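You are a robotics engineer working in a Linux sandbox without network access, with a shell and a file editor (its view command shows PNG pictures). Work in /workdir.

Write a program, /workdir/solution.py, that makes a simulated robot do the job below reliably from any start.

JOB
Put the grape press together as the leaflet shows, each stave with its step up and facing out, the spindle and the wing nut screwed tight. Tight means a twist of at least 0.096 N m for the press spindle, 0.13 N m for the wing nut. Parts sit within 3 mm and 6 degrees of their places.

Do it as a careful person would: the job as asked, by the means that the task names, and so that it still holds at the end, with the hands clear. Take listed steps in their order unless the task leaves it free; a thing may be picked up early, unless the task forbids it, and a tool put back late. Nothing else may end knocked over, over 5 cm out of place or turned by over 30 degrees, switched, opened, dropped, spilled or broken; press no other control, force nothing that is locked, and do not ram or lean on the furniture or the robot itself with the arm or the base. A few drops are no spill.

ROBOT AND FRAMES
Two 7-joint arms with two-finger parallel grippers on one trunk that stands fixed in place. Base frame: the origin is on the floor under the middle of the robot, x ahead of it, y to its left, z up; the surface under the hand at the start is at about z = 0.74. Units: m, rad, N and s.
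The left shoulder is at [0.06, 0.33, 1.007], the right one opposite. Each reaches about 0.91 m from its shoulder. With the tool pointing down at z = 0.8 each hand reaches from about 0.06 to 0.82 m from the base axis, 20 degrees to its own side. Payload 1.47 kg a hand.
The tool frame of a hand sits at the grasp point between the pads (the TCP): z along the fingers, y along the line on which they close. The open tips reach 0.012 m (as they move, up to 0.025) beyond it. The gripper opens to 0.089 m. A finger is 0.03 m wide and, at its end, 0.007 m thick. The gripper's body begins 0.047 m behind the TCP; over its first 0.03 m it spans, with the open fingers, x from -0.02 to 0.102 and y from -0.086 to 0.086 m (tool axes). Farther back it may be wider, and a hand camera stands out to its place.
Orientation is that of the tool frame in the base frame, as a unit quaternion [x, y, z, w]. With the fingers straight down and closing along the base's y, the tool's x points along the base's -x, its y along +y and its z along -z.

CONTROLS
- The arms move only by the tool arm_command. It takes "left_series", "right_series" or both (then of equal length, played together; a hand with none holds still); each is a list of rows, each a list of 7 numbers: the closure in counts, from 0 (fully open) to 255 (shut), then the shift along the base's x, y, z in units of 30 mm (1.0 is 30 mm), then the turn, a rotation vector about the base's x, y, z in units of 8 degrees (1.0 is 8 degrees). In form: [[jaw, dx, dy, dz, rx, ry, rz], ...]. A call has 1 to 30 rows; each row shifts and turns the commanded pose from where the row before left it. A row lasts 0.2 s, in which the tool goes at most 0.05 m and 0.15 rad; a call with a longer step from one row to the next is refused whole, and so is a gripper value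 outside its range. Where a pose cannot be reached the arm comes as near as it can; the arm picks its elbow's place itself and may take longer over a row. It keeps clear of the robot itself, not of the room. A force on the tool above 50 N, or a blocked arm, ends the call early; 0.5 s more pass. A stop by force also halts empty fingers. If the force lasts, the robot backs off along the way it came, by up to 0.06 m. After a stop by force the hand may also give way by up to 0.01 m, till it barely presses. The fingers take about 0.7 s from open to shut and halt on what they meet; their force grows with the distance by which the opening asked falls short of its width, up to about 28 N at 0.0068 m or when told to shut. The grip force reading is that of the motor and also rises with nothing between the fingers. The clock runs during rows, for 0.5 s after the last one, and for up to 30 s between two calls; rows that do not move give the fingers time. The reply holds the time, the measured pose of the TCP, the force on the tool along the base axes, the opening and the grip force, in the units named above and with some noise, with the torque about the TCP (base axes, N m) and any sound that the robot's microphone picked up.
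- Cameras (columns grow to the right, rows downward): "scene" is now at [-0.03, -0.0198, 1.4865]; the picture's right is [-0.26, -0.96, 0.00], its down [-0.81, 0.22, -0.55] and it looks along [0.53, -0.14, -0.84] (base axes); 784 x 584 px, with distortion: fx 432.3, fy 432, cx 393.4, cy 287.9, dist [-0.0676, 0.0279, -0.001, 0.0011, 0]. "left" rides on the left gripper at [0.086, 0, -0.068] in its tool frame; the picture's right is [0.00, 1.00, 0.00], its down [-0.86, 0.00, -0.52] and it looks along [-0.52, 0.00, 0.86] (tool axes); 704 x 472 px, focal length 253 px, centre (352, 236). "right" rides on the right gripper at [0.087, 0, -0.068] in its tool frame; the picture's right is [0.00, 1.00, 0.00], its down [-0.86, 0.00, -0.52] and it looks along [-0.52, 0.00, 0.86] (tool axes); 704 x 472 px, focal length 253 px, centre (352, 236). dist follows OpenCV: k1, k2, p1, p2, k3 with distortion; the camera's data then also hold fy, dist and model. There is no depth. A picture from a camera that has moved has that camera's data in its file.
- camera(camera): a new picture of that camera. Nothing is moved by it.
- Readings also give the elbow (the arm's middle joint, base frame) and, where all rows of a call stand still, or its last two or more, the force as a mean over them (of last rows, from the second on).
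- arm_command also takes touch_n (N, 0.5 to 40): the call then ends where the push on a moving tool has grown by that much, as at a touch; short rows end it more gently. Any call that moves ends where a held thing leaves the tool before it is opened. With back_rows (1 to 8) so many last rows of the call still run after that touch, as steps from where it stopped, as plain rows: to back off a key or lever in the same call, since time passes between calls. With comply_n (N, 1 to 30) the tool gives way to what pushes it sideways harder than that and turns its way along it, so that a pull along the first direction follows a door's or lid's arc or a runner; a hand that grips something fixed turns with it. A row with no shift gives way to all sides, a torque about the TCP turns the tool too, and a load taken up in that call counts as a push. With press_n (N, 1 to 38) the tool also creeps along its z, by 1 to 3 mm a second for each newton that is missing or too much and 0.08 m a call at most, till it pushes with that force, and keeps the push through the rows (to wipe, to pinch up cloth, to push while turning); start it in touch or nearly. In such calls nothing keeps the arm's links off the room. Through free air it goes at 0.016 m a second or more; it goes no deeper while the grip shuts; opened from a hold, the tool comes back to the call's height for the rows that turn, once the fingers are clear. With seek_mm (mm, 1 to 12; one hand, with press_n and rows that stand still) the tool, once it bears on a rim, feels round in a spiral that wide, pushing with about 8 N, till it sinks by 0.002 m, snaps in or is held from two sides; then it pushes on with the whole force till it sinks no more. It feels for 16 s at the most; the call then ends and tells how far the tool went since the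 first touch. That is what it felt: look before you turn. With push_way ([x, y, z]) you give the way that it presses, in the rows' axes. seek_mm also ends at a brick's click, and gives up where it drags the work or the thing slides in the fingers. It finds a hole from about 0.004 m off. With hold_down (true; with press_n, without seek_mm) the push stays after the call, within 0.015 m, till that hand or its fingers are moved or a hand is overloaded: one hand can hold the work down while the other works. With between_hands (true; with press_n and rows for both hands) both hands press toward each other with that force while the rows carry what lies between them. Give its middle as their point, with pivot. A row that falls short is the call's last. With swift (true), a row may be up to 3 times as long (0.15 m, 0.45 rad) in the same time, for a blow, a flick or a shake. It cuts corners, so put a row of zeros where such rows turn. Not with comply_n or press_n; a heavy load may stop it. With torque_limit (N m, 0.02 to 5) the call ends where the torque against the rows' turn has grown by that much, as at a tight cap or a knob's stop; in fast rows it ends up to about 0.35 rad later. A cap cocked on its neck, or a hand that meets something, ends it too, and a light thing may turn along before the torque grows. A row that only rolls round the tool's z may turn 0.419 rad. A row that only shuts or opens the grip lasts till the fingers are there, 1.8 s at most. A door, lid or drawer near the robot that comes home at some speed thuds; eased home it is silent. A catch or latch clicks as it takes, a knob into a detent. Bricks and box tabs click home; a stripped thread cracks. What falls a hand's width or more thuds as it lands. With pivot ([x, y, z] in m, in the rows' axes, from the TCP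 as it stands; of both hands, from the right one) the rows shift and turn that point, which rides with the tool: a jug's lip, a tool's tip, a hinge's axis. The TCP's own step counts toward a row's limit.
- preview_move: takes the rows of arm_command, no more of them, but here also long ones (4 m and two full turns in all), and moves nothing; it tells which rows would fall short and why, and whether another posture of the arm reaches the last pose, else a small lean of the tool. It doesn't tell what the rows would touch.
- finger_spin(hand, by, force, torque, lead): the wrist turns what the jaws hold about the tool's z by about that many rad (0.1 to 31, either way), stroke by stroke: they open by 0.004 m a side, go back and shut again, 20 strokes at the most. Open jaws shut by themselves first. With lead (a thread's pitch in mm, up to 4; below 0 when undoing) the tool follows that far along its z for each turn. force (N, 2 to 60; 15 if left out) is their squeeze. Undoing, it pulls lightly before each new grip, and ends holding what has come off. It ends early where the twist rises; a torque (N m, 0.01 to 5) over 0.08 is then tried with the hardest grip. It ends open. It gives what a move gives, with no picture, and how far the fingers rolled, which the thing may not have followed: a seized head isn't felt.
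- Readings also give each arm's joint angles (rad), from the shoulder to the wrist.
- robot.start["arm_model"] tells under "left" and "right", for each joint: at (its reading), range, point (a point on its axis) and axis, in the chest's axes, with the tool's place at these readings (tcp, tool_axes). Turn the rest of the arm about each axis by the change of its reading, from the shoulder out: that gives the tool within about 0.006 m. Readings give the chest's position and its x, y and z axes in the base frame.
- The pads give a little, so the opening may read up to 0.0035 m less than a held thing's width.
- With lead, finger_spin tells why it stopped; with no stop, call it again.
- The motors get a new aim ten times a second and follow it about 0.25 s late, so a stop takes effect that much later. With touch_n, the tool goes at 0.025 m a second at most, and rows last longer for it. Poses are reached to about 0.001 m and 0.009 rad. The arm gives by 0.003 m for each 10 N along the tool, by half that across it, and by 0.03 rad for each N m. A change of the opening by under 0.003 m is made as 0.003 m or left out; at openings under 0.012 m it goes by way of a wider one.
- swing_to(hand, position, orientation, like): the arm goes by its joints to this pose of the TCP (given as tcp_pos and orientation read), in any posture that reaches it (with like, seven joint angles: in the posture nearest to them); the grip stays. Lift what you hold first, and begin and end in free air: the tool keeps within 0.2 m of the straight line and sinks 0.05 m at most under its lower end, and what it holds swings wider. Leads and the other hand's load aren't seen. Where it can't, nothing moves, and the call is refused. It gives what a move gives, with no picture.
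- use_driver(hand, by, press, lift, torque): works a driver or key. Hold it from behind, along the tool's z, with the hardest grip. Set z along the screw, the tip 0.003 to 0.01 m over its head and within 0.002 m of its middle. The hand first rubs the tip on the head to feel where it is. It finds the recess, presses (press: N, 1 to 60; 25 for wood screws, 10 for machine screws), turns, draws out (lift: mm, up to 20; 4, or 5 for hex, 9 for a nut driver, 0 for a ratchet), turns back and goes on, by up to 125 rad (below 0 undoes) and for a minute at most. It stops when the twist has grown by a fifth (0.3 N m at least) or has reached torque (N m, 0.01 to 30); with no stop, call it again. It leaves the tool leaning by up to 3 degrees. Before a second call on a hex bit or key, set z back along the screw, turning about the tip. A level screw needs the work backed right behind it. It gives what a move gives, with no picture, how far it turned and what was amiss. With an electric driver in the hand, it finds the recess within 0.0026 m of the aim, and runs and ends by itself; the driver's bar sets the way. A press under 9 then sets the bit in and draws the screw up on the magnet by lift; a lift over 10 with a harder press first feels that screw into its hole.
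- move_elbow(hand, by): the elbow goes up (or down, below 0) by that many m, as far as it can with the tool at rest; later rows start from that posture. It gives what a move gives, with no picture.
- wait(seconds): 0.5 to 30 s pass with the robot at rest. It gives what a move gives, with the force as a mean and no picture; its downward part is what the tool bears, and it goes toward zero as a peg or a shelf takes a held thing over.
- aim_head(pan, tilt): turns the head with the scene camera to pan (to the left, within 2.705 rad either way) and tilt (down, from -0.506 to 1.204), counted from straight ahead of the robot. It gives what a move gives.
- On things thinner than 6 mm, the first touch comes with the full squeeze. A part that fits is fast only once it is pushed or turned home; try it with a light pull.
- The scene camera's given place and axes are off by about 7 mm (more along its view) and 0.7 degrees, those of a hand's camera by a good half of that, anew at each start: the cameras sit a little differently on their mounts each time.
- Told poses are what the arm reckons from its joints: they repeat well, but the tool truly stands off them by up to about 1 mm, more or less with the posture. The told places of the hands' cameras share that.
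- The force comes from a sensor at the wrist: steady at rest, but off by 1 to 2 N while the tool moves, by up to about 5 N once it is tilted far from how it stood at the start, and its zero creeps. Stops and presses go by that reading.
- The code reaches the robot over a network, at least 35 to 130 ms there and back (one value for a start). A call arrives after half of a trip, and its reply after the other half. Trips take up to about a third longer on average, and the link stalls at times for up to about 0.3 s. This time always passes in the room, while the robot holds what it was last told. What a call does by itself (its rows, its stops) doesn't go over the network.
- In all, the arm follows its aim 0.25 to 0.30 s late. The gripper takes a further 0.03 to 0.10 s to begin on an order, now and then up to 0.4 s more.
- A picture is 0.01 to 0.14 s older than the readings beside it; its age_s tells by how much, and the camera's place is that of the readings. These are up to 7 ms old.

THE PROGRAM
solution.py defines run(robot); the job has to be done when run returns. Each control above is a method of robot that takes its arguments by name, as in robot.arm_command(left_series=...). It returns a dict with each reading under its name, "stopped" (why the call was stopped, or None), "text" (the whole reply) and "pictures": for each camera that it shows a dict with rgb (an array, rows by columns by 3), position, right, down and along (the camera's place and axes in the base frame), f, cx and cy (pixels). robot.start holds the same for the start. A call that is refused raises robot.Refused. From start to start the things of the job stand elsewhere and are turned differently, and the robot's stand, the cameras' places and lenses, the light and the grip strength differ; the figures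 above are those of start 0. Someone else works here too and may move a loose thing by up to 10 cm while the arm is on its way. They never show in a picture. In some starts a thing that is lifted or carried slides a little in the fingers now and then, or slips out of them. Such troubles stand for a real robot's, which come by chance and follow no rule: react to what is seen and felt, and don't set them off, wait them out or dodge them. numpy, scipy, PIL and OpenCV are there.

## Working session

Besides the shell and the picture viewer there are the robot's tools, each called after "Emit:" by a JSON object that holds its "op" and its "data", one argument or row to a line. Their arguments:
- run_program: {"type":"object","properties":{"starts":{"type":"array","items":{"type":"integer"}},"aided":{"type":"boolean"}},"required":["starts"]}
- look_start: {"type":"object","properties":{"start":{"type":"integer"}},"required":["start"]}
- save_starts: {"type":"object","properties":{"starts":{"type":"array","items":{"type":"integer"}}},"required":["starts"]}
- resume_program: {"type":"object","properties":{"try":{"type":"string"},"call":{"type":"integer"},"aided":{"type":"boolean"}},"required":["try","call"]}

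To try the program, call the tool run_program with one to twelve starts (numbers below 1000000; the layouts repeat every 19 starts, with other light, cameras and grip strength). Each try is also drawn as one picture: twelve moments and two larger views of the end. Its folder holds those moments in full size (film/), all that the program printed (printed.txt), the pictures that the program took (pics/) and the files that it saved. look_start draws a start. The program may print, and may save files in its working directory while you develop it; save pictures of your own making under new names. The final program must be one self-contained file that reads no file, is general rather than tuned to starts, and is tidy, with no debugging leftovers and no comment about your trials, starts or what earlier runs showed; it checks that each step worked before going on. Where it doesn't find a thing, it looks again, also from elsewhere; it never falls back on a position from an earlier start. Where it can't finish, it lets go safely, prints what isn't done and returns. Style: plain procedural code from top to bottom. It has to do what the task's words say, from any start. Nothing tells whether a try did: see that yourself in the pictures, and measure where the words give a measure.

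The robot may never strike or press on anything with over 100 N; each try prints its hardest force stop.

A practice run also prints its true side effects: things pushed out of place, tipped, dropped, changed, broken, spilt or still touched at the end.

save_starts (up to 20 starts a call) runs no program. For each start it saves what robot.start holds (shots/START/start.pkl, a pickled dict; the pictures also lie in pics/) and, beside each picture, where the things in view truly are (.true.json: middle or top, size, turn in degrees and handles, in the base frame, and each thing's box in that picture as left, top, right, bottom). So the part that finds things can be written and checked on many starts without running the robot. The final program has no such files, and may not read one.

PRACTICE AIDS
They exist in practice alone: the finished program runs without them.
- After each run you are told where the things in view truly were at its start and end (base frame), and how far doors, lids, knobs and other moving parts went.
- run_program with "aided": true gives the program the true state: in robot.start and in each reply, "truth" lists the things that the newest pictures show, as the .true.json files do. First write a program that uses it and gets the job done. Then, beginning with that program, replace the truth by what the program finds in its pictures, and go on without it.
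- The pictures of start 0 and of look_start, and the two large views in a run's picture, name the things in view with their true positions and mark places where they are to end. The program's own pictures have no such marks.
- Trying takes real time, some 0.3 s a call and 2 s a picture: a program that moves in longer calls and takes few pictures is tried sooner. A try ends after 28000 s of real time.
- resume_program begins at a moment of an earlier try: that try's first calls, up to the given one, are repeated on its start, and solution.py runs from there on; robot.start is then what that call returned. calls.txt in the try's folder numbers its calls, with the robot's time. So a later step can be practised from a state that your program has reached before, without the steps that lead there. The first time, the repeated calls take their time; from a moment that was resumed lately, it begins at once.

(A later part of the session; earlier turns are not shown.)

```bash
cd /workdir && cat src/60_handle.py src/65_fallen.py
```

```text
# ---------------------------------------------------------------- handling a part

def hand_points(width):
    """Points on the outside of the hand at this opening, in the tool frame."""
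    half, tip = width / 2, tip_depth(width)
    layers = [(-0.015, 0.015, half + 0.008, tip), (-0.018, 0.018, half + 0.02, tip - 0.025),
              (-0.04, 0.04, half + 0.045, -0.047), (0, 0.105, 0.03, -0.047), (-0.05, 0.05, 0.06, -0.12),
              (-0.06, 0.06, 0.06, -0.22)]
    return np.vstack([outline(rectangle(x0, x1, -y, y), z)[::4, :3] for x0, x1, y, z in layers])


def grip_pose(part, grip):
    """The pose of the tool in the part's frame."""
    return grip @ pose_of((0, 0, -tip_depth(part["width"])))


def ease(hand, pose, turn=0.0):
    """How easy a tool pose is: the arm short but not folded, the wrist at this turn, the camera over the table."""
    if not (reaches(hand, pose) and reaches(hand, shifted(pose, z=0.025))):
        return -np.inf
    camera = carry(pose, (0.1, 0, -0.05))
    return -(np.linalg.norm(outward(hand, pose)) + 2 * max(0, 0.25 - stretch(hand, pose))
             + abs(wrist_turn(hand, pose) - turn) / 2000 + np.linalg.norm(camera[:2] - [0.3, state["press"][1, 3]]) / 2)


def best_seat(hand, held, seats, turn=0.0):
    """Of these equally good seats in the press, the easiest for a part that lies so in the tool frame."""
    return max(((ease(hand, state["press"] @ seat @ inverse(held), turn), seat) for seat in seats),
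               key=lambda choice: choice[0])


def room(pose, points, but=None):
    """What the room round these points of a thing at this pose is worth, on the scale of ease."""
    points = carry(pose, points)
    gap = min(gaps(points, but).min(), distances(points, state["press"], LEAFLET).min())
    return 20 * min(0.02, gap) - (points[:, 2].min() < 0.739)


def choose_grip(thing, part, pose, seats):
    """The hand and the grip with which the part at this pose is best taken to one of the seats."""
    points, best = hand_points(part["width"] + 0.016), (-np.inf, None, None)
    for hand in HANDS:
        for grip in (grip_pose(part, grip) for grip in part["grips"]):
            worth = ease(hand, pose @ grip)
            if worth > -np.inf:
                worth += room(pose @ grip, points, but=thing) + best_seat(hand, inverse(grip), seats)[0]
            best = max(best, (worth, hand, grip), key=lambda choice: choice[0])
    if best[1] is None:
        forget(thing)
        raise Trouble(f"the {part['name']} lies out of reach")
    return best[1:]


def sight(hand, thing, goal, opening):
    """Looks at a thing from over its grip and notes its exact pose. Gives the view, or None if it isn't there."""
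    travel(hand, shifted(goal, z=0.075))
    set_jaws(hand, opening)
    view = look(hand)
    pose, seen = refit(view, thing["part"], levelled(hand, thing["pose"]), 0.006, solids_about(but=thing))
    sightings = scan(view, thing["part"], thing["pose"], 0.13, but=thing) if seen < 0.55 else []
    if sightings:
        thing["pose"] = sightings[0][1]
    elif seen > 0.45:
        thing["pose"] = pose
        return view
    else:
        forget(thing)
    return None


def grasp(hand, part, pose, grip, depth=0.0):
    """Goes down round the part at this pose, shuts the jaws and lifts it, out of a hole of that depth."""
    goal = pose @ grip
    free = (move(hand, shifted(goal, z=0.04), step=0.015) and move(hand, shifted(goal, z=0.01), step=0.005, touch_n=4)
            and move(hand, goal, step=0.003, touch_n=4))
    error = inverse(tool(hand)) @ goal
    if free:
        set_jaws(hand, 0)
    if abs(reading(hand, "grip_width") - part["width"]) > min(0.004, part["width"] / 2):
        state["misses"] += 1
        raise Trouble(f"the fingers missed the {part['name']}")
    state["misses"] = 0
    held = nudge([error[0, 3], 0, error[2, 3], 0, error[0, 2], 0]) @ inverse(grip)
    state[hand]["load"] = dict(part=part, held=held, home=pose, depth=depth)
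    if not rise(hand, depth + 0.02, step=0.008):
        raise Trouble(f"the {part['name']} is stuck")


def let_go(hand):
    state[hand]["load"] = None
    set_jaws(hand, min(FULL_OPENING, reading(hand, "grip_width") + 0.01))
    rise(hand, 0.025, step=0.01)


def fetch(sought, seats, part=None, at=np.eye(4), depth=0.0):
    """Finds a loose thing and picks it up, or the part that stands at a place in it. Gives the hand and the thing."""
    part = part or sought
    if state["misses"] >= 2:
        state["misses"] = 0
        for thing in notes_on(sought)[:1]:
            forget(thing)
        recover(sought)
    for _ in range(6):
        thing = find(sought)
        hand, grip = choose_grip(thing, part, thing["pose"] @ at, seats)
        if sight(hand, thing, thing["pose"] @ at @ grip, part["width"] + 0.02):
            grasp(hand, part, thing["pose"] @ at, grip, depth)
            return hand, thing
    raise Trouble(f"the {part['name']} wasn't seen clearly")


def see_load(view):
    """Notes how far the held part has slid and sagged in the fingers."""
    load = state[view["hand"]]["load"]
    tips = view["tool"] @ pose_of((0, 0, tip_depth(load["part"]["width"])))
    lie = inverse(tips) @ view["tool"] @ load["held"]
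    held = joined("load", [(load["part"], lie)])
    slack, sags = (SAGGING, (0, 2)) if abs(lie[1, 3]) > 0.03 else (PINCHED, (0,))
    starts = [tips @ pose_of((x, 0, z), roll=sag * np.sign(lie[1, 3]))
              for x in np.arange(-2, 3) * 0.0025 for z in np.arange(7) * 0.0025 for sag in sags]
    pose, seen = max((fit([view], held, start, slack) for start in starts),
                     key=lambda found: found[1] - 10 * np.linalg.norm((found[0] - tips)[:3, 3]))
    if seen > 0.55:
        load["held"] = inverse(view["tool"]) @ pose @ lie


def load_solids(view):
    load = state[view["hand"]]["load"]
    return moved_solids(view["tool"] @ load["held"], load["part"]["solids"]) if load else []


def see_press(view, solids=()):
    """Notes where the press stands, as this arm reckons it in its present posture."""
    arm, press, solids = state[view["hand"]], joined("press", state["built"]), [*load_solids(view), *solids]
    slack = [*LYING[:5], 0.003 if len(state["built"]) > 2 else 1e-5]
    for span, turns in ((0.003, [0]), (0.11, range(-14, 15, 2))):
        start = best_near(view, press, levelled(view["hand"], arm["press"]), span, turns=turns, solids=solids)
        pose, seen = fit([view], press, start, slack, solids)
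        if seen > 0.48:
            shift = apart(pose, state["press"])
            state["press"] = arm["press"] = pose
            if shift > 0.01:
                raise Trouble("the press has been moved")
            return
    raise Trouble("the press isn't seen")


def goal_for(hand, seat):
    """The tool's pose for the held part to be in this seat."""
    return state["press"] @ seat @ inverse(state[hand]["load"]["held"])


def bring(hand, seat, entry):
    """Carries the held part over its seat and looks."""
    travel(hand, shifted(goal_for(hand, seat), z=entry + 0.03))
    view = look(hand)
    if state[hand]["load"]["part"] is not SPINDLE:
        see_load(view)
    see_press(view)


def touch_down(hand, goal):
    """Lowers the held part till it bears, which is due at the goal, and notes how far it has slid in the fingers."""
    if not move(hand, shifted(goal, z=-0.006), step=0.002, touch_n=4):
        load = state[hand]["load"]
        load["held"] = load["held"] @ pose_of((0, 0, goal[2, 3] - tool(hand)[2, 3]))
    rise(hand, 0.008, step=0.004)


def slide_home(hand, level, doubt):
    """Lowers the held part till the tool is at about this level, more firmly where the part sticks."""
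    for force in (7, 10, 15, 20):
        sink(hand, level - 0.002, step=0.0015, touch_n=force)
        if tool(hand)[2, 3] < level + doubt:
            return


def set_in(hand, goal, entry, play, doubt=0.003):
    """Lowers the held part to the goal. Where it stops at the entry, that high over it, tries places round about."""
    foot, tried = state[hand]["load"]["held"][:3, 3], []
    offsets = grid(np.zeros(3), 4 * play, play / 3)
    oddness = np.linalg.norm(offsets / [1.5, 1, 1], axis=1) / play
    move(hand, shifted(goal, z=entry + 0.008), step=0.003, touch_n=3)
    for offset in offsets[oddness.argsort()[:(oddness < 3.2).sum()]]:
        wanted = carry(goal, foot + offset)[:2]
        if any(np.linalg.norm(wanted - place) < play for place in tried):
            continue
        if tried:
            rise(hand, 0.006, step=0.004)
        move(hand, shifted(state[hand]["aim"], *(wanted - carry(tool(hand), foot)[:2])), step=0.003)
        sink(hand, goal[2, 3] + max(entry - 0.008, -0.002), step=0.001, touch_n=4)
        if not entry or tool(hand)[2, 3] < goal[2, 3] + entry - 1.6 * doubt:
            slide_home(hand, goal[2, 3], doubt)
            return
        tried.append(carry(tool(hand), foot)[:2])
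    raise Trouble(f"the {state[hand]['load']['part']['name']} doesn't go in")


def confirm(hand, part, seat):
    """Checks in a picture, if need be from other sides, that the part sits in its seat, and notes it as built in."""
    move(hand, eased(hand, shifted(state[hand]["aim"], z=0.05)))
    for turn in (None, 70, -70):
        view = look_over(hand, state["press"] @ seat, turn) if turn else look(hand)
        see_press(view, moved_solids(state["press"] @ seat, part["solids"]))
        wanted = state["press"] @ seat
        pose = stands_at(view, part, wanted, 0.48)
        if part is STAVE and stands_at(view, part, wanted @ pose_of(yaw=180), 0.58) is not None:
            raise Trouble("the stave's step faces inward")
        if pose is not None and apart(pose, wanted) < 0.005 and abs(yaw_of(inverse(wanted) @ pose)) < 15:
            state["built"].append((part, inverse(state["press"]) @ pose))
            state[hand]["due"] = None
            return
    raise Trouble(f"the {part['name']} isn't seen in its seat")


def built_in(part, seat):
    return any(other is part and np.linalg.norm((pose - seat)[:3, 3]) < 0.01 for other, pose in state["built"])


def seats_at(height, turns=ROUND):
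    return [pose_of((0, 0, height), turn) for turn in turns]


def put_on(part, seats, entry, play, short=0.0):
    """Puts a part into its seat. The hand can't follow it the last short way, on which it drifts toward the hand."""
    if built_in(part, seats[0]):
        return
    hand, thing = fetch(part, seats)
    seat = best_seat(hand, state[hand]["load"]["held"], seats)[1]
    state[hand]["due"] = part, seat
    bring(hand, seat, entry)
    drift = pose_of((0, short * state[hand]["load"]["held"][1, 3], 0))
    set_in(hand, shifted(goal_for(hand, seat) @ drift, z=short), entry - short, play)
    forget(thing)
    let_go(hand)
    confirm(hand, part, seat)


def put_down(hand, pose, depth):
    goal = pose @ inverse(state[hand]["load"]["held"])
    travel(hand, shifted(goal, z=depth + 0.03))
    set_in(hand, goal, depth, 0.0012)


def clear_spot(hand, part, rest, grips):
    """The best pose for the part to rest so on the hand's side of the press, with room for each of these grips."""
    side, press = 1 if hand == "left" else -1, levelled(hand, state["press"])[:3, 3]
    places = press + [(x, side * y, 0) for x in np.arange(-0.13, 0.04, 0.04) for y in np.arange(0.17, 0.5, 0.04)]
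    points = np.vstack([part["sparse"][:, :3], *(carry(grip, hand_points(part["width"] + 0.02)) for grip in grips)])
    return max((pose_of(place, turn) @ rest for place in places for turn in ROUND),
               key=lambda spot: sum(ease(hand, spot @ grip) for grip in grips) + room(spot, points))


def free_hand(hand):
    """Puts what the hand holds back, or else aside, and opens it. A part that has left it may be in its seat."""
    load, due = state[hand]["load"], state[hand]["due"]
    near = due and apart(tool(hand), state["press"]) < 0.13
    state[hand]["due"] = None
    if load and attempt(put_down, hand, load["home"], load["depth"]) and state[hand]["load"]:
        put_down(hand, clear_spot(hand, load["part"], np.eye(4), [inverse(load["held"])]), 0)
    if state[hand]["jaw"] == 255:
        let_go(hand)
    if near and not load:
        confirm(hand, *due)

# ---------------------------------------------------------------- a part that has fallen

SIDES = np.float32(Rotation.random(300, random_state=0).apply([0, 0, 1]))
FLIPS = np.array([np.eye(3)] * 12 + [np.diag(2 * axis - 1) for axis in np.eye(3)])
CHANCE = np.random.default_rng(0)


def all_round(part):
    """The part with its edges on all sides, counted from its middle, and how well they show from each of the SIDES."""
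    edges = np.vstack([part["sparse"], *part.get("side_edges", [])])
    edges = edges[np.linspace(0, len(edges) - 1, min(len(edges), 170)).astype(int)]
    middle = np.array([0, 0, height_of(part) / 2])
    shown = [~hidden(middle + 0.27 * side, edges[:, :3], part["solids"])
             * np.linalg.norm(np.cross(edges[:, 3:], side), axis=1) for side in SIDES]
    return dict(part, middle=middle, edges=np.float32(moved(pose_of(-middle), edges)), shown=np.float32(shown),
                tilt=part.get("tilt", 45))


def pose_scores(view, model, turns, places):
    """How well the picture agrees with the model at each of many turns and places."""
    to_camera, edges = inverse(camera_of(view)), model["edges"].T
    turns, places = np.float32(to_camera[:3, :3] @ turns), np.float32(carry(to_camera, places))
    if model.get("round"):
        x, y, _ = -np.einsum("nij,ni->jn", turns, places)
        turns = turns @ np.float32(Rotation.from_rotvec(np.outer(np.arctan2(y, x), [0, 0, 1])).as_matrix())
    weights = model["shown"][(-np.einsum("nij,ni->nj", turns, places) @ SIDES.T).argmax(1)]
    points = [turns[:, axis] @ edges[:3] + places[:, axis, None] for axis in range(3)]
    agreements = edge_agreement(view, *points, *(turns[:, axis] @ edges[3:] for axis in range(3)))
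    return (agreements * weights).sum(1) / (weights.sum(1) + 10)


def resting_height(model, turns):
    return 0.74 - (turns[:, 2] @ model["edges"][::4, :3].T).min(1)


def likelihoods(views, model, turns, places, blur):
    """The scores of many poses in the views, less for those in the air, in the table or in a known thing."""
    views = [dict(view, field=cv2.GaussianBlur(edge_field(view), (0, 0), blur)) for view in views]
    scores = [np.mean([pose_scores(view, model, turns[i:i + 2000], places[i:i + 2000]) for view in views], axis=0)
              for i in range(0, len(places), 2000)]
    lift = places[:, 2] - resting_height(model, turns)
    impossible = (gaps(places) < 0) | (turns[:, 2, 2] < np.cos(np.radians(model["tilt"])))
    return np.concatenate(scores) - np.maximum(0.3 * lift, -20 * (lift + 0.002)) - impossible


def hunt(views, part, centre, span):
    """The likeliest of all poses of the part up to span round the centre, and its score."""
    model, count = all_round(part), 200000
    angles = CHANCE.uniform(0, [360, model["tilt"], 360], (count, 3))
    flat = CHANCE.uniform(size=(count, 3)) < [0, 0.5, 0.5]
    angles[flat] = np.round(angles[flat] / 90) * 90 + CHANCE.normal(0, 6, flat.sum())
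    turns = Rotation.from_euler("ZYZ", angles, degrees=True).as_matrix()
    places = centre[:3, 3] + CHANCE.uniform(-span, span, (count, 3))
    places[:, 2] = resting_height(model, turns) + CHANCE.exponential(CHANCE.choice([0.005, 0.015, 0.05], count))
    best = np.argsort(-likelihoods(views, model, turns, places, 2))[:4000]
    for stride, blur in zip(0.005 * 0.95 ** np.arange(40), np.linspace(2.4, 0.1, 40)):
        kept = len(best)
        children = np.tile(best, np.clip(8000 // kept, 3, 200))
        steps = CHANCE.normal(size=(len(children), 6)) * CHANCE.uniform(0.1, 1, (len(children), 1)) * stride
        flips = CHANCE.integers(len(FLIPS), size=len(children))
        steps[:kept], flips[:kept] = 0, 0
        spins = Rotation.from_rotvec(1.5 * steps[:, 3:] / abs(model["edges"][:, :3]).max()).as_matrix()
        turns, places = spins @ turns[children] @ FLIPS[flips], places[children] + steps[:, :3]
        scores = likelihoods(views, model, turns, places, blur)
        best = scores.reshape(-1, kept).argmax(0) * kept + np.arange(kept)
        best = best[np.argsort(-scores[best])[:int(0.87 * kept)]]
    pose = pose_of(places[best[0]])
    pose[:3, :3] = turns[best[0]]
    return scores[best[0]], pose @ pose_of(-model["middle"])


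def views_round(place):
    """Three views of a place from above, by the hand on that side."""
    hand, views = "left" if place[1, 3] > state["press"][1, 3] else "right", []
    place = pose_of((min(place[0, 3], state["press"][0, 3] + 0.06), place[1, 3], 0.74))
    for turn in (-110, 0, 110):
        travel(hand, aloft(hand, aim(place[:3, 3], bearing(hand, place) + turn)))
        set_jaws(hand, FULL_OPENING)
        views.append(look(hand))
    return views


def find_fallen(part):
    """The pose of a part, however it lies. The search begins where a part was last lost."""
    places = [shifted(state["press"], x, y) for x in (-0.12, 0.06) for y in (-0.42, -0.2, 0, 0.2, 0.42)]
    sightings = [(0.35, None)]
    for place in [state["lost"], *sorted(places, key=lambda other: apart(other, state["lost"]))]:
        views = views_round(place)
        score, pose = max((hunt(views, part, place, 0.15) for _ in range(3)), key=lambda sighting: sighting[0])
        if score > 0.25:
            middle = pose @ pose_of((0, 0, height_of(part) / 2))
            sightings.append(hunt(views_round(middle), part, middle, 0.04))
            if sightings[-1][0] > 0.48:
                break
    pose = max(sightings, key=lambda sighting: sighting[0])[1]
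    if pose is None:
        raise Trouble(f"the {part['name']} wasn't found")
    return pose


def set_aside(part, pose):
    """Stands a fallen part in a clear place, or first lays it where there is room for that. Gives its new pose."""
    usual = [grip_pose(part, grip) for grip in part["grips"]]
    if pose[2, 2] > 0.7:
        ways = [(0, np.eye(4), [grip, *usual[:2]]) for grip in usual]
    else:
        lie = min(part["lies"], key=lambda lie: (pose @ lie["turn"])[2, 0])
        part, back = dict(part, width=lie["width"]), inverse(lie["turn"])
        raising, *others = (lie["turn"] @ grip_pose(part, grip) for grip in lie["grips"])
        standing = pose_of((0, 0, lie["radius"] * np.sin(np.radians(lie["slant"]))), pitch=lie["slant"]) @ back
        lying = pose_of((-height_of(part) / 2, 0, lie["radius"]), pitch=90) @ back
        ways = [(0.3, standing, [raising, *usual[:2]])] + [(0, lying, [grip, raising]) for grip in others]
    opening = min(FULL_OPENING, part["width"] + 0.014)
    worth, hand, rest, grips = max(
        ((gain + ease(hand, pose @ grips[0]) + room(pose @ grips[0], hand_points(opening)), hand, rest, grips)
         for hand in HANDS for gain, rest, grips in ways), key=lambda choice: choice[0])
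    if worth == -np.inf:
        raise Trouble(f"the {part['name']} lies out of reach")
    spot = clear_spot(hand, part, rest, grips)
    travel(hand, shifted(pose @ grips[0], z=0.1))
    set_jaws(hand, opening)
    grasp(hand, dict(part, berth=0.06), pose, grips[0])
    put_down(hand, spot, 0)
    let_go(hand)
    return spot


def on_its_foot(pose):
    return pose[2, 2] > 0.98 and pose[2, 3] < 0.7435


def recover(part):
    """Finds a part that has fallen, handles it till it stands on the table, and notes it there."""
    for _ in range(4):
        pose = find_fallen(part)
        if not on_its_foot(pose):
            pose = state["lost"] = set_aside(part, pose)
        if on_its_foot(pose):
            state["loose"].append(dict(part=part, pose=pose))
            return
```

```bash
cd /workdir && cat src/70_job.py src/99_hook.py
```

```text
# ---------------------------------------------------------------- the staves

def pocket(angle):
    """The seat of the stave at this angle from the back of the press."""
    hoop = next(seat for part, seat in state["built"] if part is POCKET_HOOP)
    return pose_of(hoop[:3, 3], wrap(yaw_of(hoop), 180) + angle) @ pose_of((0.074, 0, 0))


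def filled(angle):
    return built_in(STAVE, pocket(angle))


def stave_ways(sources, angle):
    """The hands and grips that take a stave from one of the sources to this pocket, easiest first."""
    ways = [(ease(hand, pose @ grip) + ease(hand, state["press"] @ pocket(angle) @ grip), hand, source, grip)
            for hand in HANDS for source, pose in sources for grip in (grip_pose(STAVE, g) for g in STAVE["grips"])]
    return [way[1:] for way in sorted(ways, key=lambda way: tilt_of(way[3]) - way[0]) if way[0] > -np.inf]


def stand_stave(hand, angle):
    state[hand]["due"] = STAVE, pocket(angle)
    rim = pocket(angle) @ pose_of((0.005, 0, 0.022))
    travel(hand, shifted(goal_for(hand, rim), z=0.032))
    see_press(look(hand))
    touch_down(hand, goal_for(hand, rim))
    set_in(hand, goal_for(hand, pocket(angle)), 0.022, 0.0012)
    let_go(hand)


def empty_slot(rack, slot):
    state["slots"].remove(slot)
    rack["part"] = state["rack"] = rack_with(state["slots"])


def stave_from_rack(angle):
    """Takes a stave from the rack to this pocket. Tells whether a hand can do that."""
    rack = find(state["rack"])
    for hand, slot, grip in stave_ways([(slot, rack["pose"] @ SLOTS[slot]) for slot in state["slots"]], angle):
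        view = sight(hand, rack, rack["pose"] @ SLOTS[slot] @ grip, 0.026)
        if not view:
            raise Trouble("the rack isn't where it was")
        if state["misses"] >= 2 or stands_at(view, STAVE, rack["pose"] @ SLOTS[slot], 0.42) is None:
            state["misses"] = 0
            empty_slot(rack, slot)
            raise Trouble("a stave isn't to be had from its slot")
        grasp(hand, STAVE, rack["pose"] @ SLOTS[slot], grip, 0.0204)
        stand_stave(hand, angle)
        empty_slot(rack, slot)
        confirm(hand, STAVE, pocket(angle))
        return True
    return False


def stray_stave(angle):
    """Takes a stave that has gone astray to this pocket. Tells whether a hand can do that."""
    stave = find(STAVE)
    for hand, _, grip in stave_ways([(None, stave["pose"])], angle):
        if not sight(hand, stave, stave["pose"] @ grip, 0.026):
            raise Trouble("the stave isn't where it was")
        forget(stave)
        grasp(hand, STAVE, stave["pose"], grip)
        stand_stave(hand, angle)
        confirm(hand, STAVE, pocket(angle))
        return True
    return False


def stave_from_pocket(source, angle):
    for hand, _, grip in stave_ways([(source, state["press"] @ pocket(source))], angle):
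        travel(hand, shifted(state["press"] @ pocket(source) @ grip, z=0.075))
        set_jaws(hand, 0.026)
        see_press(look(hand))
        grasp(hand, STAVE, state["press"] @ pocket(source), grip, 0.022)
        stand_stave(hand, angle)
        state["built"] = [(part, seat) for part, seat in state["built"] if apart(seat, pocket(source)) > 0.01]
        confirm(hand, STAVE, pocket(angle))
        return True
    return False


def fill_pocket(angle, spare):
    """Stands a stave in a pocket. Where no hand can serve it from the rack, the stave goes by way of the spare one."""
    supply = stave_from_rack if state["slots"] else stray_stave
    if not (filled(angle) or supply(angle) or (filled(spare) or supply(spare)) and stave_from_pocket(spare, angle)):
        raise Trouble("no stave can be brought to its pocket")


# ---------------------------------------------------------------- the threads

PITCH = 0.002
IN_STAND = pose_of((0, 0, 0.007))


def turn(hand, angle, **options):
    """Turns the tool clockwise about the upright, following the thread."""
    count = int(np.ceil(abs(angle) / 15))
    return play(hand, [np.array([0, 0, -PITCH * angle / 360, 0, 0, -np.radians(angle)]) / count] * count, **options)


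def stroke(hand, limit):
    """Screws by half a turn, the last of it in small steps. Tells whether the twist has reached the limit."""
    end, twists = yaw_of(state[hand]["aim"]) - 180, [-1.0, -1.0, -1.0]
    turn(hand, 180, torque_limit=0.08)
    while np.mean(sorted(twists)[-3:]) < limit:
        rest = wrap(yaw_of(state[hand]["aim"]) - end - 90) + 90
        if rest < 0.5:
            return False
        turn(hand, min(rest, 4))
        twists.append(reading(hand, "ft_torque")[2])
    return True


def screw_down(hand, way, tight, opening):
    """Screws the held part down by about that way, till the twist is tight. The jaws open so wide to turn back."""
    part, idle = state[hand]["load"]["part"], []
    for count in range(int(2 * way / PITCH) + 8):
        idle.append(reading(hand, "ft_torque")[2])
        set_jaws(hand, 0)
        if stroke(hand, np.median(idle) + tight):
            if abs(count * PITCH / 2 - way) > 0.004:
                raise Trouble(f"the {part['name']} gets tight at the wrong height")
            return
        if state[hand]["load"]:
            level = tool(hand)[2, 3]
            sink(hand, level)
            rise(hand, 0.006, step=0.001, touch_n=5)
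            if tool(hand)[2, 3] > level + 0.003:
                raise Trouble(f"the thread of the {part['name']} didn't catch")
            sink(hand, level)
            state[hand]["load"] = None
        set_jaws(hand, opening)
        play(hand, [[0, 0, 0, 0, 0, np.pi / 8]] * 8)
    raise Trouble(f"the {part['name']} doesn't get tight")


def empty_stand():
    for thing in notes_on(STAND):
        thing["part"] = EMPTY_STAND
    for thing in notes_on(SPINDLE):
        forget(thing)


def screw_in_spindle():
    if state["misses"] >= 2:
        empty_stand()
    seats = seats_at(0.056)
    hand, _ = fetch(SPINDLE, seats) if notes_on(EMPTY_STAND) else fetch(STAND, seats, SPINDLE, IN_STAND, 0.04)
    seat = best_seat(hand, state[hand]["load"]["held"], seats, turn=120)[1]
    bring(hand, seat, 0.03)
    set_in(hand, goal_for(hand, seat), 0, 0.001)
    screw_down(hand, 0.010, 0.14, 0.03)
    empty_stand()
    let_go(hand)
    state["built"].append((SPINDLE, pose_of((0, 0, 0.046))))


def screw_on_nut():
    seats = seats_at(0.1795)
    hand, nut = fetch(NUT, seats)
    seat = best_seat(hand, state[hand]["load"]["held"], seats, turn=120)[1]
    bring(hand, seat, 0.0068)
    touch_down(hand, goal_for(hand, seat @ pose_of((0.005, 0, 0.0068))))
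    set_in(hand, goal_for(hand, seat), 0.0068, 0.002, doubt=0.0014)
    screw_down(hand, 0.012, 0.23, FULL_OPENING)
    forget(nut)
    let_go(hand)
    state["built"].append((NUT, pose_of((0, 0, 0.1686))))


# ---------------------------------------------------------------- the job

def get_ready():
    """Finds the base, calibrates both hand cameras on it and looks where the parts lie."""
    state.update(loose=[], built=[], press=find_base())
    state["lost"] = state["press"]
    if not (calibrate("right") and calibrate("left")):
        raise Trouble("the press base wasn't seen clearly")
    state["built"].append((BASE, np.eye(4)))
    survey([state["rack"], TOP_HOOP, BLOCK, BLOCK], "left")
    survey([POCKET_HOOP, PLATE, DISC, STAND, NUT], "right")


STEPS = [
    ("the search for the parts", get_ready, ()),
    ("the drain disc", put_on, (DISC, seats_at(0.04), 0.016, 0.001)),
    ("the pocket hoop", put_on, (POCKET_HOOP, seats_at(0.04, (0, 180)), 0.0295, 0.0012)),
    *[("the back staves", fill_pocket, (angle, 90)) for angle in (-90, -60, -30, 0, 30, 60, 90)],
    *[("the front staves", fill_pocket, (angle, 120)) for angle in (-120, -150, 180, 150, 120)],
    ("the top hoop", put_on, (TOP_HOOP, seats_at(0.1262), 0.0188, 0.0015, 0.0105)),
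    ("the spindle", screw_in_spindle, ()),
    ("the pressing plate", put_on, (PLATE, seats_at(0.056), 0.1303, 0.002, 0.024)),
    ("the first block", put_on, (BLOCK, seats_at(0.112), 0.0743, 0.002)),
    ("the second block", put_on, (BLOCK, seats_at(0.1403), 0.046, 0.002)),
    ("the wing nut", screw_on_nut, ()),
]


def begin():
    start = state["reading"] = robot.start
    slots = list(range(len(SLOTS)))
    state.update(loose=[], built=[], misses=0, slots=slots, rack=rack_with(slots))
    state["chest"] = pose_of(start["chest position"])
    for hand in HANDS:
        model = start["arm_model"][hand]
        state[hand] = dict(model=model, shoulder=carry(state["chest"], model["point"][0]), aim=tool(hand), jaw=0,
                           camera=inverse(tool(hand)) @ told_camera(start["pictures"][hand]), mount=np.zeros(6),
                           table=0.74, load=None, due=None, settled=True)


def run(the_robot):
    global robot
    robot = the_robot
    begin()
    for number, (_, step, arguments) in enumerate(STEPS):
        for _ in range(8):
            fault = attempt(step, *arguments)
            if not fault:
                break
            for hand in HANDS:
                attempt(free_hand, hand)
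        else:
            print(f"Not done, because {fault}: {', '.join(dict.fromkeys(name for name, _, _ in STEPS[number:]))}.")
            break
    for hand in HANDS:
        attempt(travel, hand, PARKS[hand])


# ---------------------------------------------------------------- dev hook
import pickle, time, copy, inspect, traceback
np.set_printoptions(suppress=True, linewidth=200, precision=1)
DEV = dict(calls=0, views=[], snaps={}, poses={})
_print = print
def print(*a):
    _print(*a, file=open('log.txt', 'a'))
    if str(a[0]).startswith(('Not done', 'CRASH', 'END', 'TROUBLE', '##')): _print(*[str(x)[-260:] for x in a])
_ti = Trouble.__init__
def _init(self, m):
    _ti(self, m); print('TROUBLE c%d' % DEV['calls'], m, *([_mm(tool(state['last']))] if 'slipped' in m else []))
Trouble.__init__ = _init
RESUME = None
#RESUME
def _mm(p): return '[%s|%.1f t%.1f]' % (' '.join('%.1f' % v for v in p[:3, 3] * 1000), yaw_of(p), tilt_of(p))
def _who():
    return '/'.join(list(dict.fromkeys(f.function for f in inspect.stack(0)[2:8][::-1] if not f.function.startswith(('_', '<')) and f.function not in ('play', 'call', 'run', 'move', 'f')))[-2:])
_call = call
def call(control, **a):
    try:
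        r = _call(control, **a)
    except robot.Refused as e:
        print('REFUSED', control, str(e)[:300]); raise
    DEV['calls'] += 1
    h = a.get('hand') or ('left' if 'left_series' in a else 'right')
    DEV['poses'][DEV['calls']] = (h, tool(h), r[h + '_wrist_force'], r[h + '_ft_torque'])
    if control != 'wait':
        ex = [l for l in r['text'].split('\n') if not l.startswith(('left_', 'right_', 'chest', 'head', 'time', 'stops so', 'left joints', 'right joints')) and 'mean force' not in l]
        ex = [e.replace("; the commanded pose now lies on the row's line, as far along as the tool got", '').replace('the force on the tool changed by as much as was asked', 'TOUCH') for e in ex]
        print(' c%d %.0f %s %s %s F%s T%s w%.1f %s' % (DEV['calls'], r['time'], h[0], _who(), _mm(tool(h)), r[h + '_wrist_force'], r[h + '_ft_torque'], r[h + '_grip_width'] * 1000, ex or ''))
    return r
_make_view = make_view
def make_view(hand, picture, width):
    v = _make_view(hand, picture, width); DEV['calls'] += 1; v['n'] = DEV['calls']
    DEV['views'].append(dict(hand=hand, n=v['n'], who=_who(), w=width, mount=state[hand]['mount'].copy(), camera=state[hand]['camera'],
        picture={k: (cv2.imencode('.jpg', np.asarray(x), [cv2.IMWRITE_JPEG_QUALITY, 97, cv2.IMWRITE_JPEG_SAMPLING_FACTOR, cv2.IMWRITE_JPEG_SAMPLING_FACTOR_444])[1] if k == 'rgb' else x) for k, x in picture.items()}, fits=[],
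        things=[(t['part']['name'], t['pose'].copy()) for t in things_about()], slots=list(state.get('slots', []))))
    v['dev'] = DEV['views'][-1]
    return v
_fit = fit
def fit(views, part, start, *a, **k):
    p, q = _fit(views, part, start, *a, **k)
    if part['name'] == 'load': return p, q
    views[-1]['dev']['fits'].append((part['name'], p.copy(), q, _who()))
    if q > 0.55 or 'scan' not in _who():
        print('   FIT v%d %s %s %s q%.2f moved %s' % (views[-1]['n'], _who(), part['name'], _mm(p), q, _mm(inverse(start) @ p)))
    return p, q
_set_in = set_in
def set_in(hand, goal, *a, **k):
    c = DEV['calls']; name = state[hand]['load']['part']['name']
    try:
        return _set_in(hand, goal, *a, **k)
    finally:
        print('  SET', name, hand, 'calls', DEV['calls'] - c, 'off', (inverse(goal) @ tool(hand))[:3, 3] * 1000 * [1, 1, -1])
_stands_at = stands_at
def stands_at(view, part, pose, least):
    p = _stands_at(view, part, pose, least)
    if least == 0.58: print('  BACK %.2f' % agreement(view, part, refit(view, part, pose, 0.002, solids_about())[0], view['solids'] + solids_about()))
    elif p is None: print('## doubt c%d' % DEV['calls'], part['name'], least)
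    return p
_touch_down = touch_down
def touch_down(hand, goal):
    held = state[hand]['load']['held']; _touch_down(hand, goal)
    print('  RIM', hand, '%.1f' % ((state[hand]['load']['held'] - held)[2, 3] * 1000))
_see_load = see_load
def see_load(view):
    load = state[view['hand']]['load']; held = load['held']
    _see_load(view)
    print('  HELD', load['part']['name'], (load['held'] - held)[:3, 3] * 1000, 'tilt %.1f' % tilt_of(inverse(held) @ load['held']))
_hunt = hunt
def hunt(views, part, centre, span):
    s, p = _hunt(views, part, centre, span)
    print(('## ' if span < 0.1 else '') + 'hunt v%d %s %s %.2f z%.2f' % (views[-1]['n'], part['name'], _mm(p), s, p[2, 2]))
    DEV.setdefault('hunts', []).append((part['name'], [v['n'] for v in views], centre, span, s, p, pickle.dumps({k: v for k, v in state.items() if k != 'reading'})))
    return s, p
_clear_spot = clear_spot
def clear_spot(hand, part, rest, grips):
    p = _clear_spot(hand, part, rest, grips); print('## spot', hand, _mm(p), 'tool', _mm(p @ grips[0]), 'wt %.0f' % wrist_turn(hand, p @ grips[0]))
    return p
_run = run
def run(r):
    global begin
    t = time.process_time()
    def logged(i, name, step, args):
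        key = '%02d %s %s' % (i, name, args[0] if step is fill_pocket else '')
        def f(*a):
            print('STEP', key, 'call', DEV['calls'], 'cpu %.0f' % (time.process_time() - t))
            DEV['snaps'][(DEV['calls'], i, key)] = pickle.dumps({k: v for k, v in state.items() if k != 'reading'})
            pickle.dump(DEV, open('dev.pkl', 'wb')) if i in (3, 15) else 0
            step(*a)
        return name, f, args
    STEPS[:] = [logged(i, *s) for i, s in enumerate(STEPS)]
    if RESUME:
        import base64, zlib
        DEV['calls'], i, blob = RESUME
        def begin():
            state.update(pickle.loads(zlib.decompress(base64.b64decode(blob)))); state['reading'] = r.start
            for h in HANDS: state[h].setdefault('due', None)
            state.setdefault('lost', tool(state['last'])); state.setdefault('misses', 0)
            known = {p['name']: p for p in globals().values() if isinstance(p, dict) and 'sparse' in p}
            known['stave rack'] = state['rack'] = rack_with(state['slots'])
            for th in state['loose']: th['part'] = known.get(th['part']['name'], th['part'])
            state['built'] = [(known[p['name']], s) for p, s in state['built']]
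        STEPS[:] = STEPS[i:]
        if 'experiment' in globals(): STEPS[:] = [('experiment', experiment, ())]
    try:
        _run(r)
    except Exception as e:
        print('TB', traceback.format_exc()); print('CRASH', repr(e))
    print('END calls', DEV['calls'], 'cpu %.0f' % (time.process_time() - t))
    pickle.dump(DEV, open('dev.pkl', 'wb'))
```

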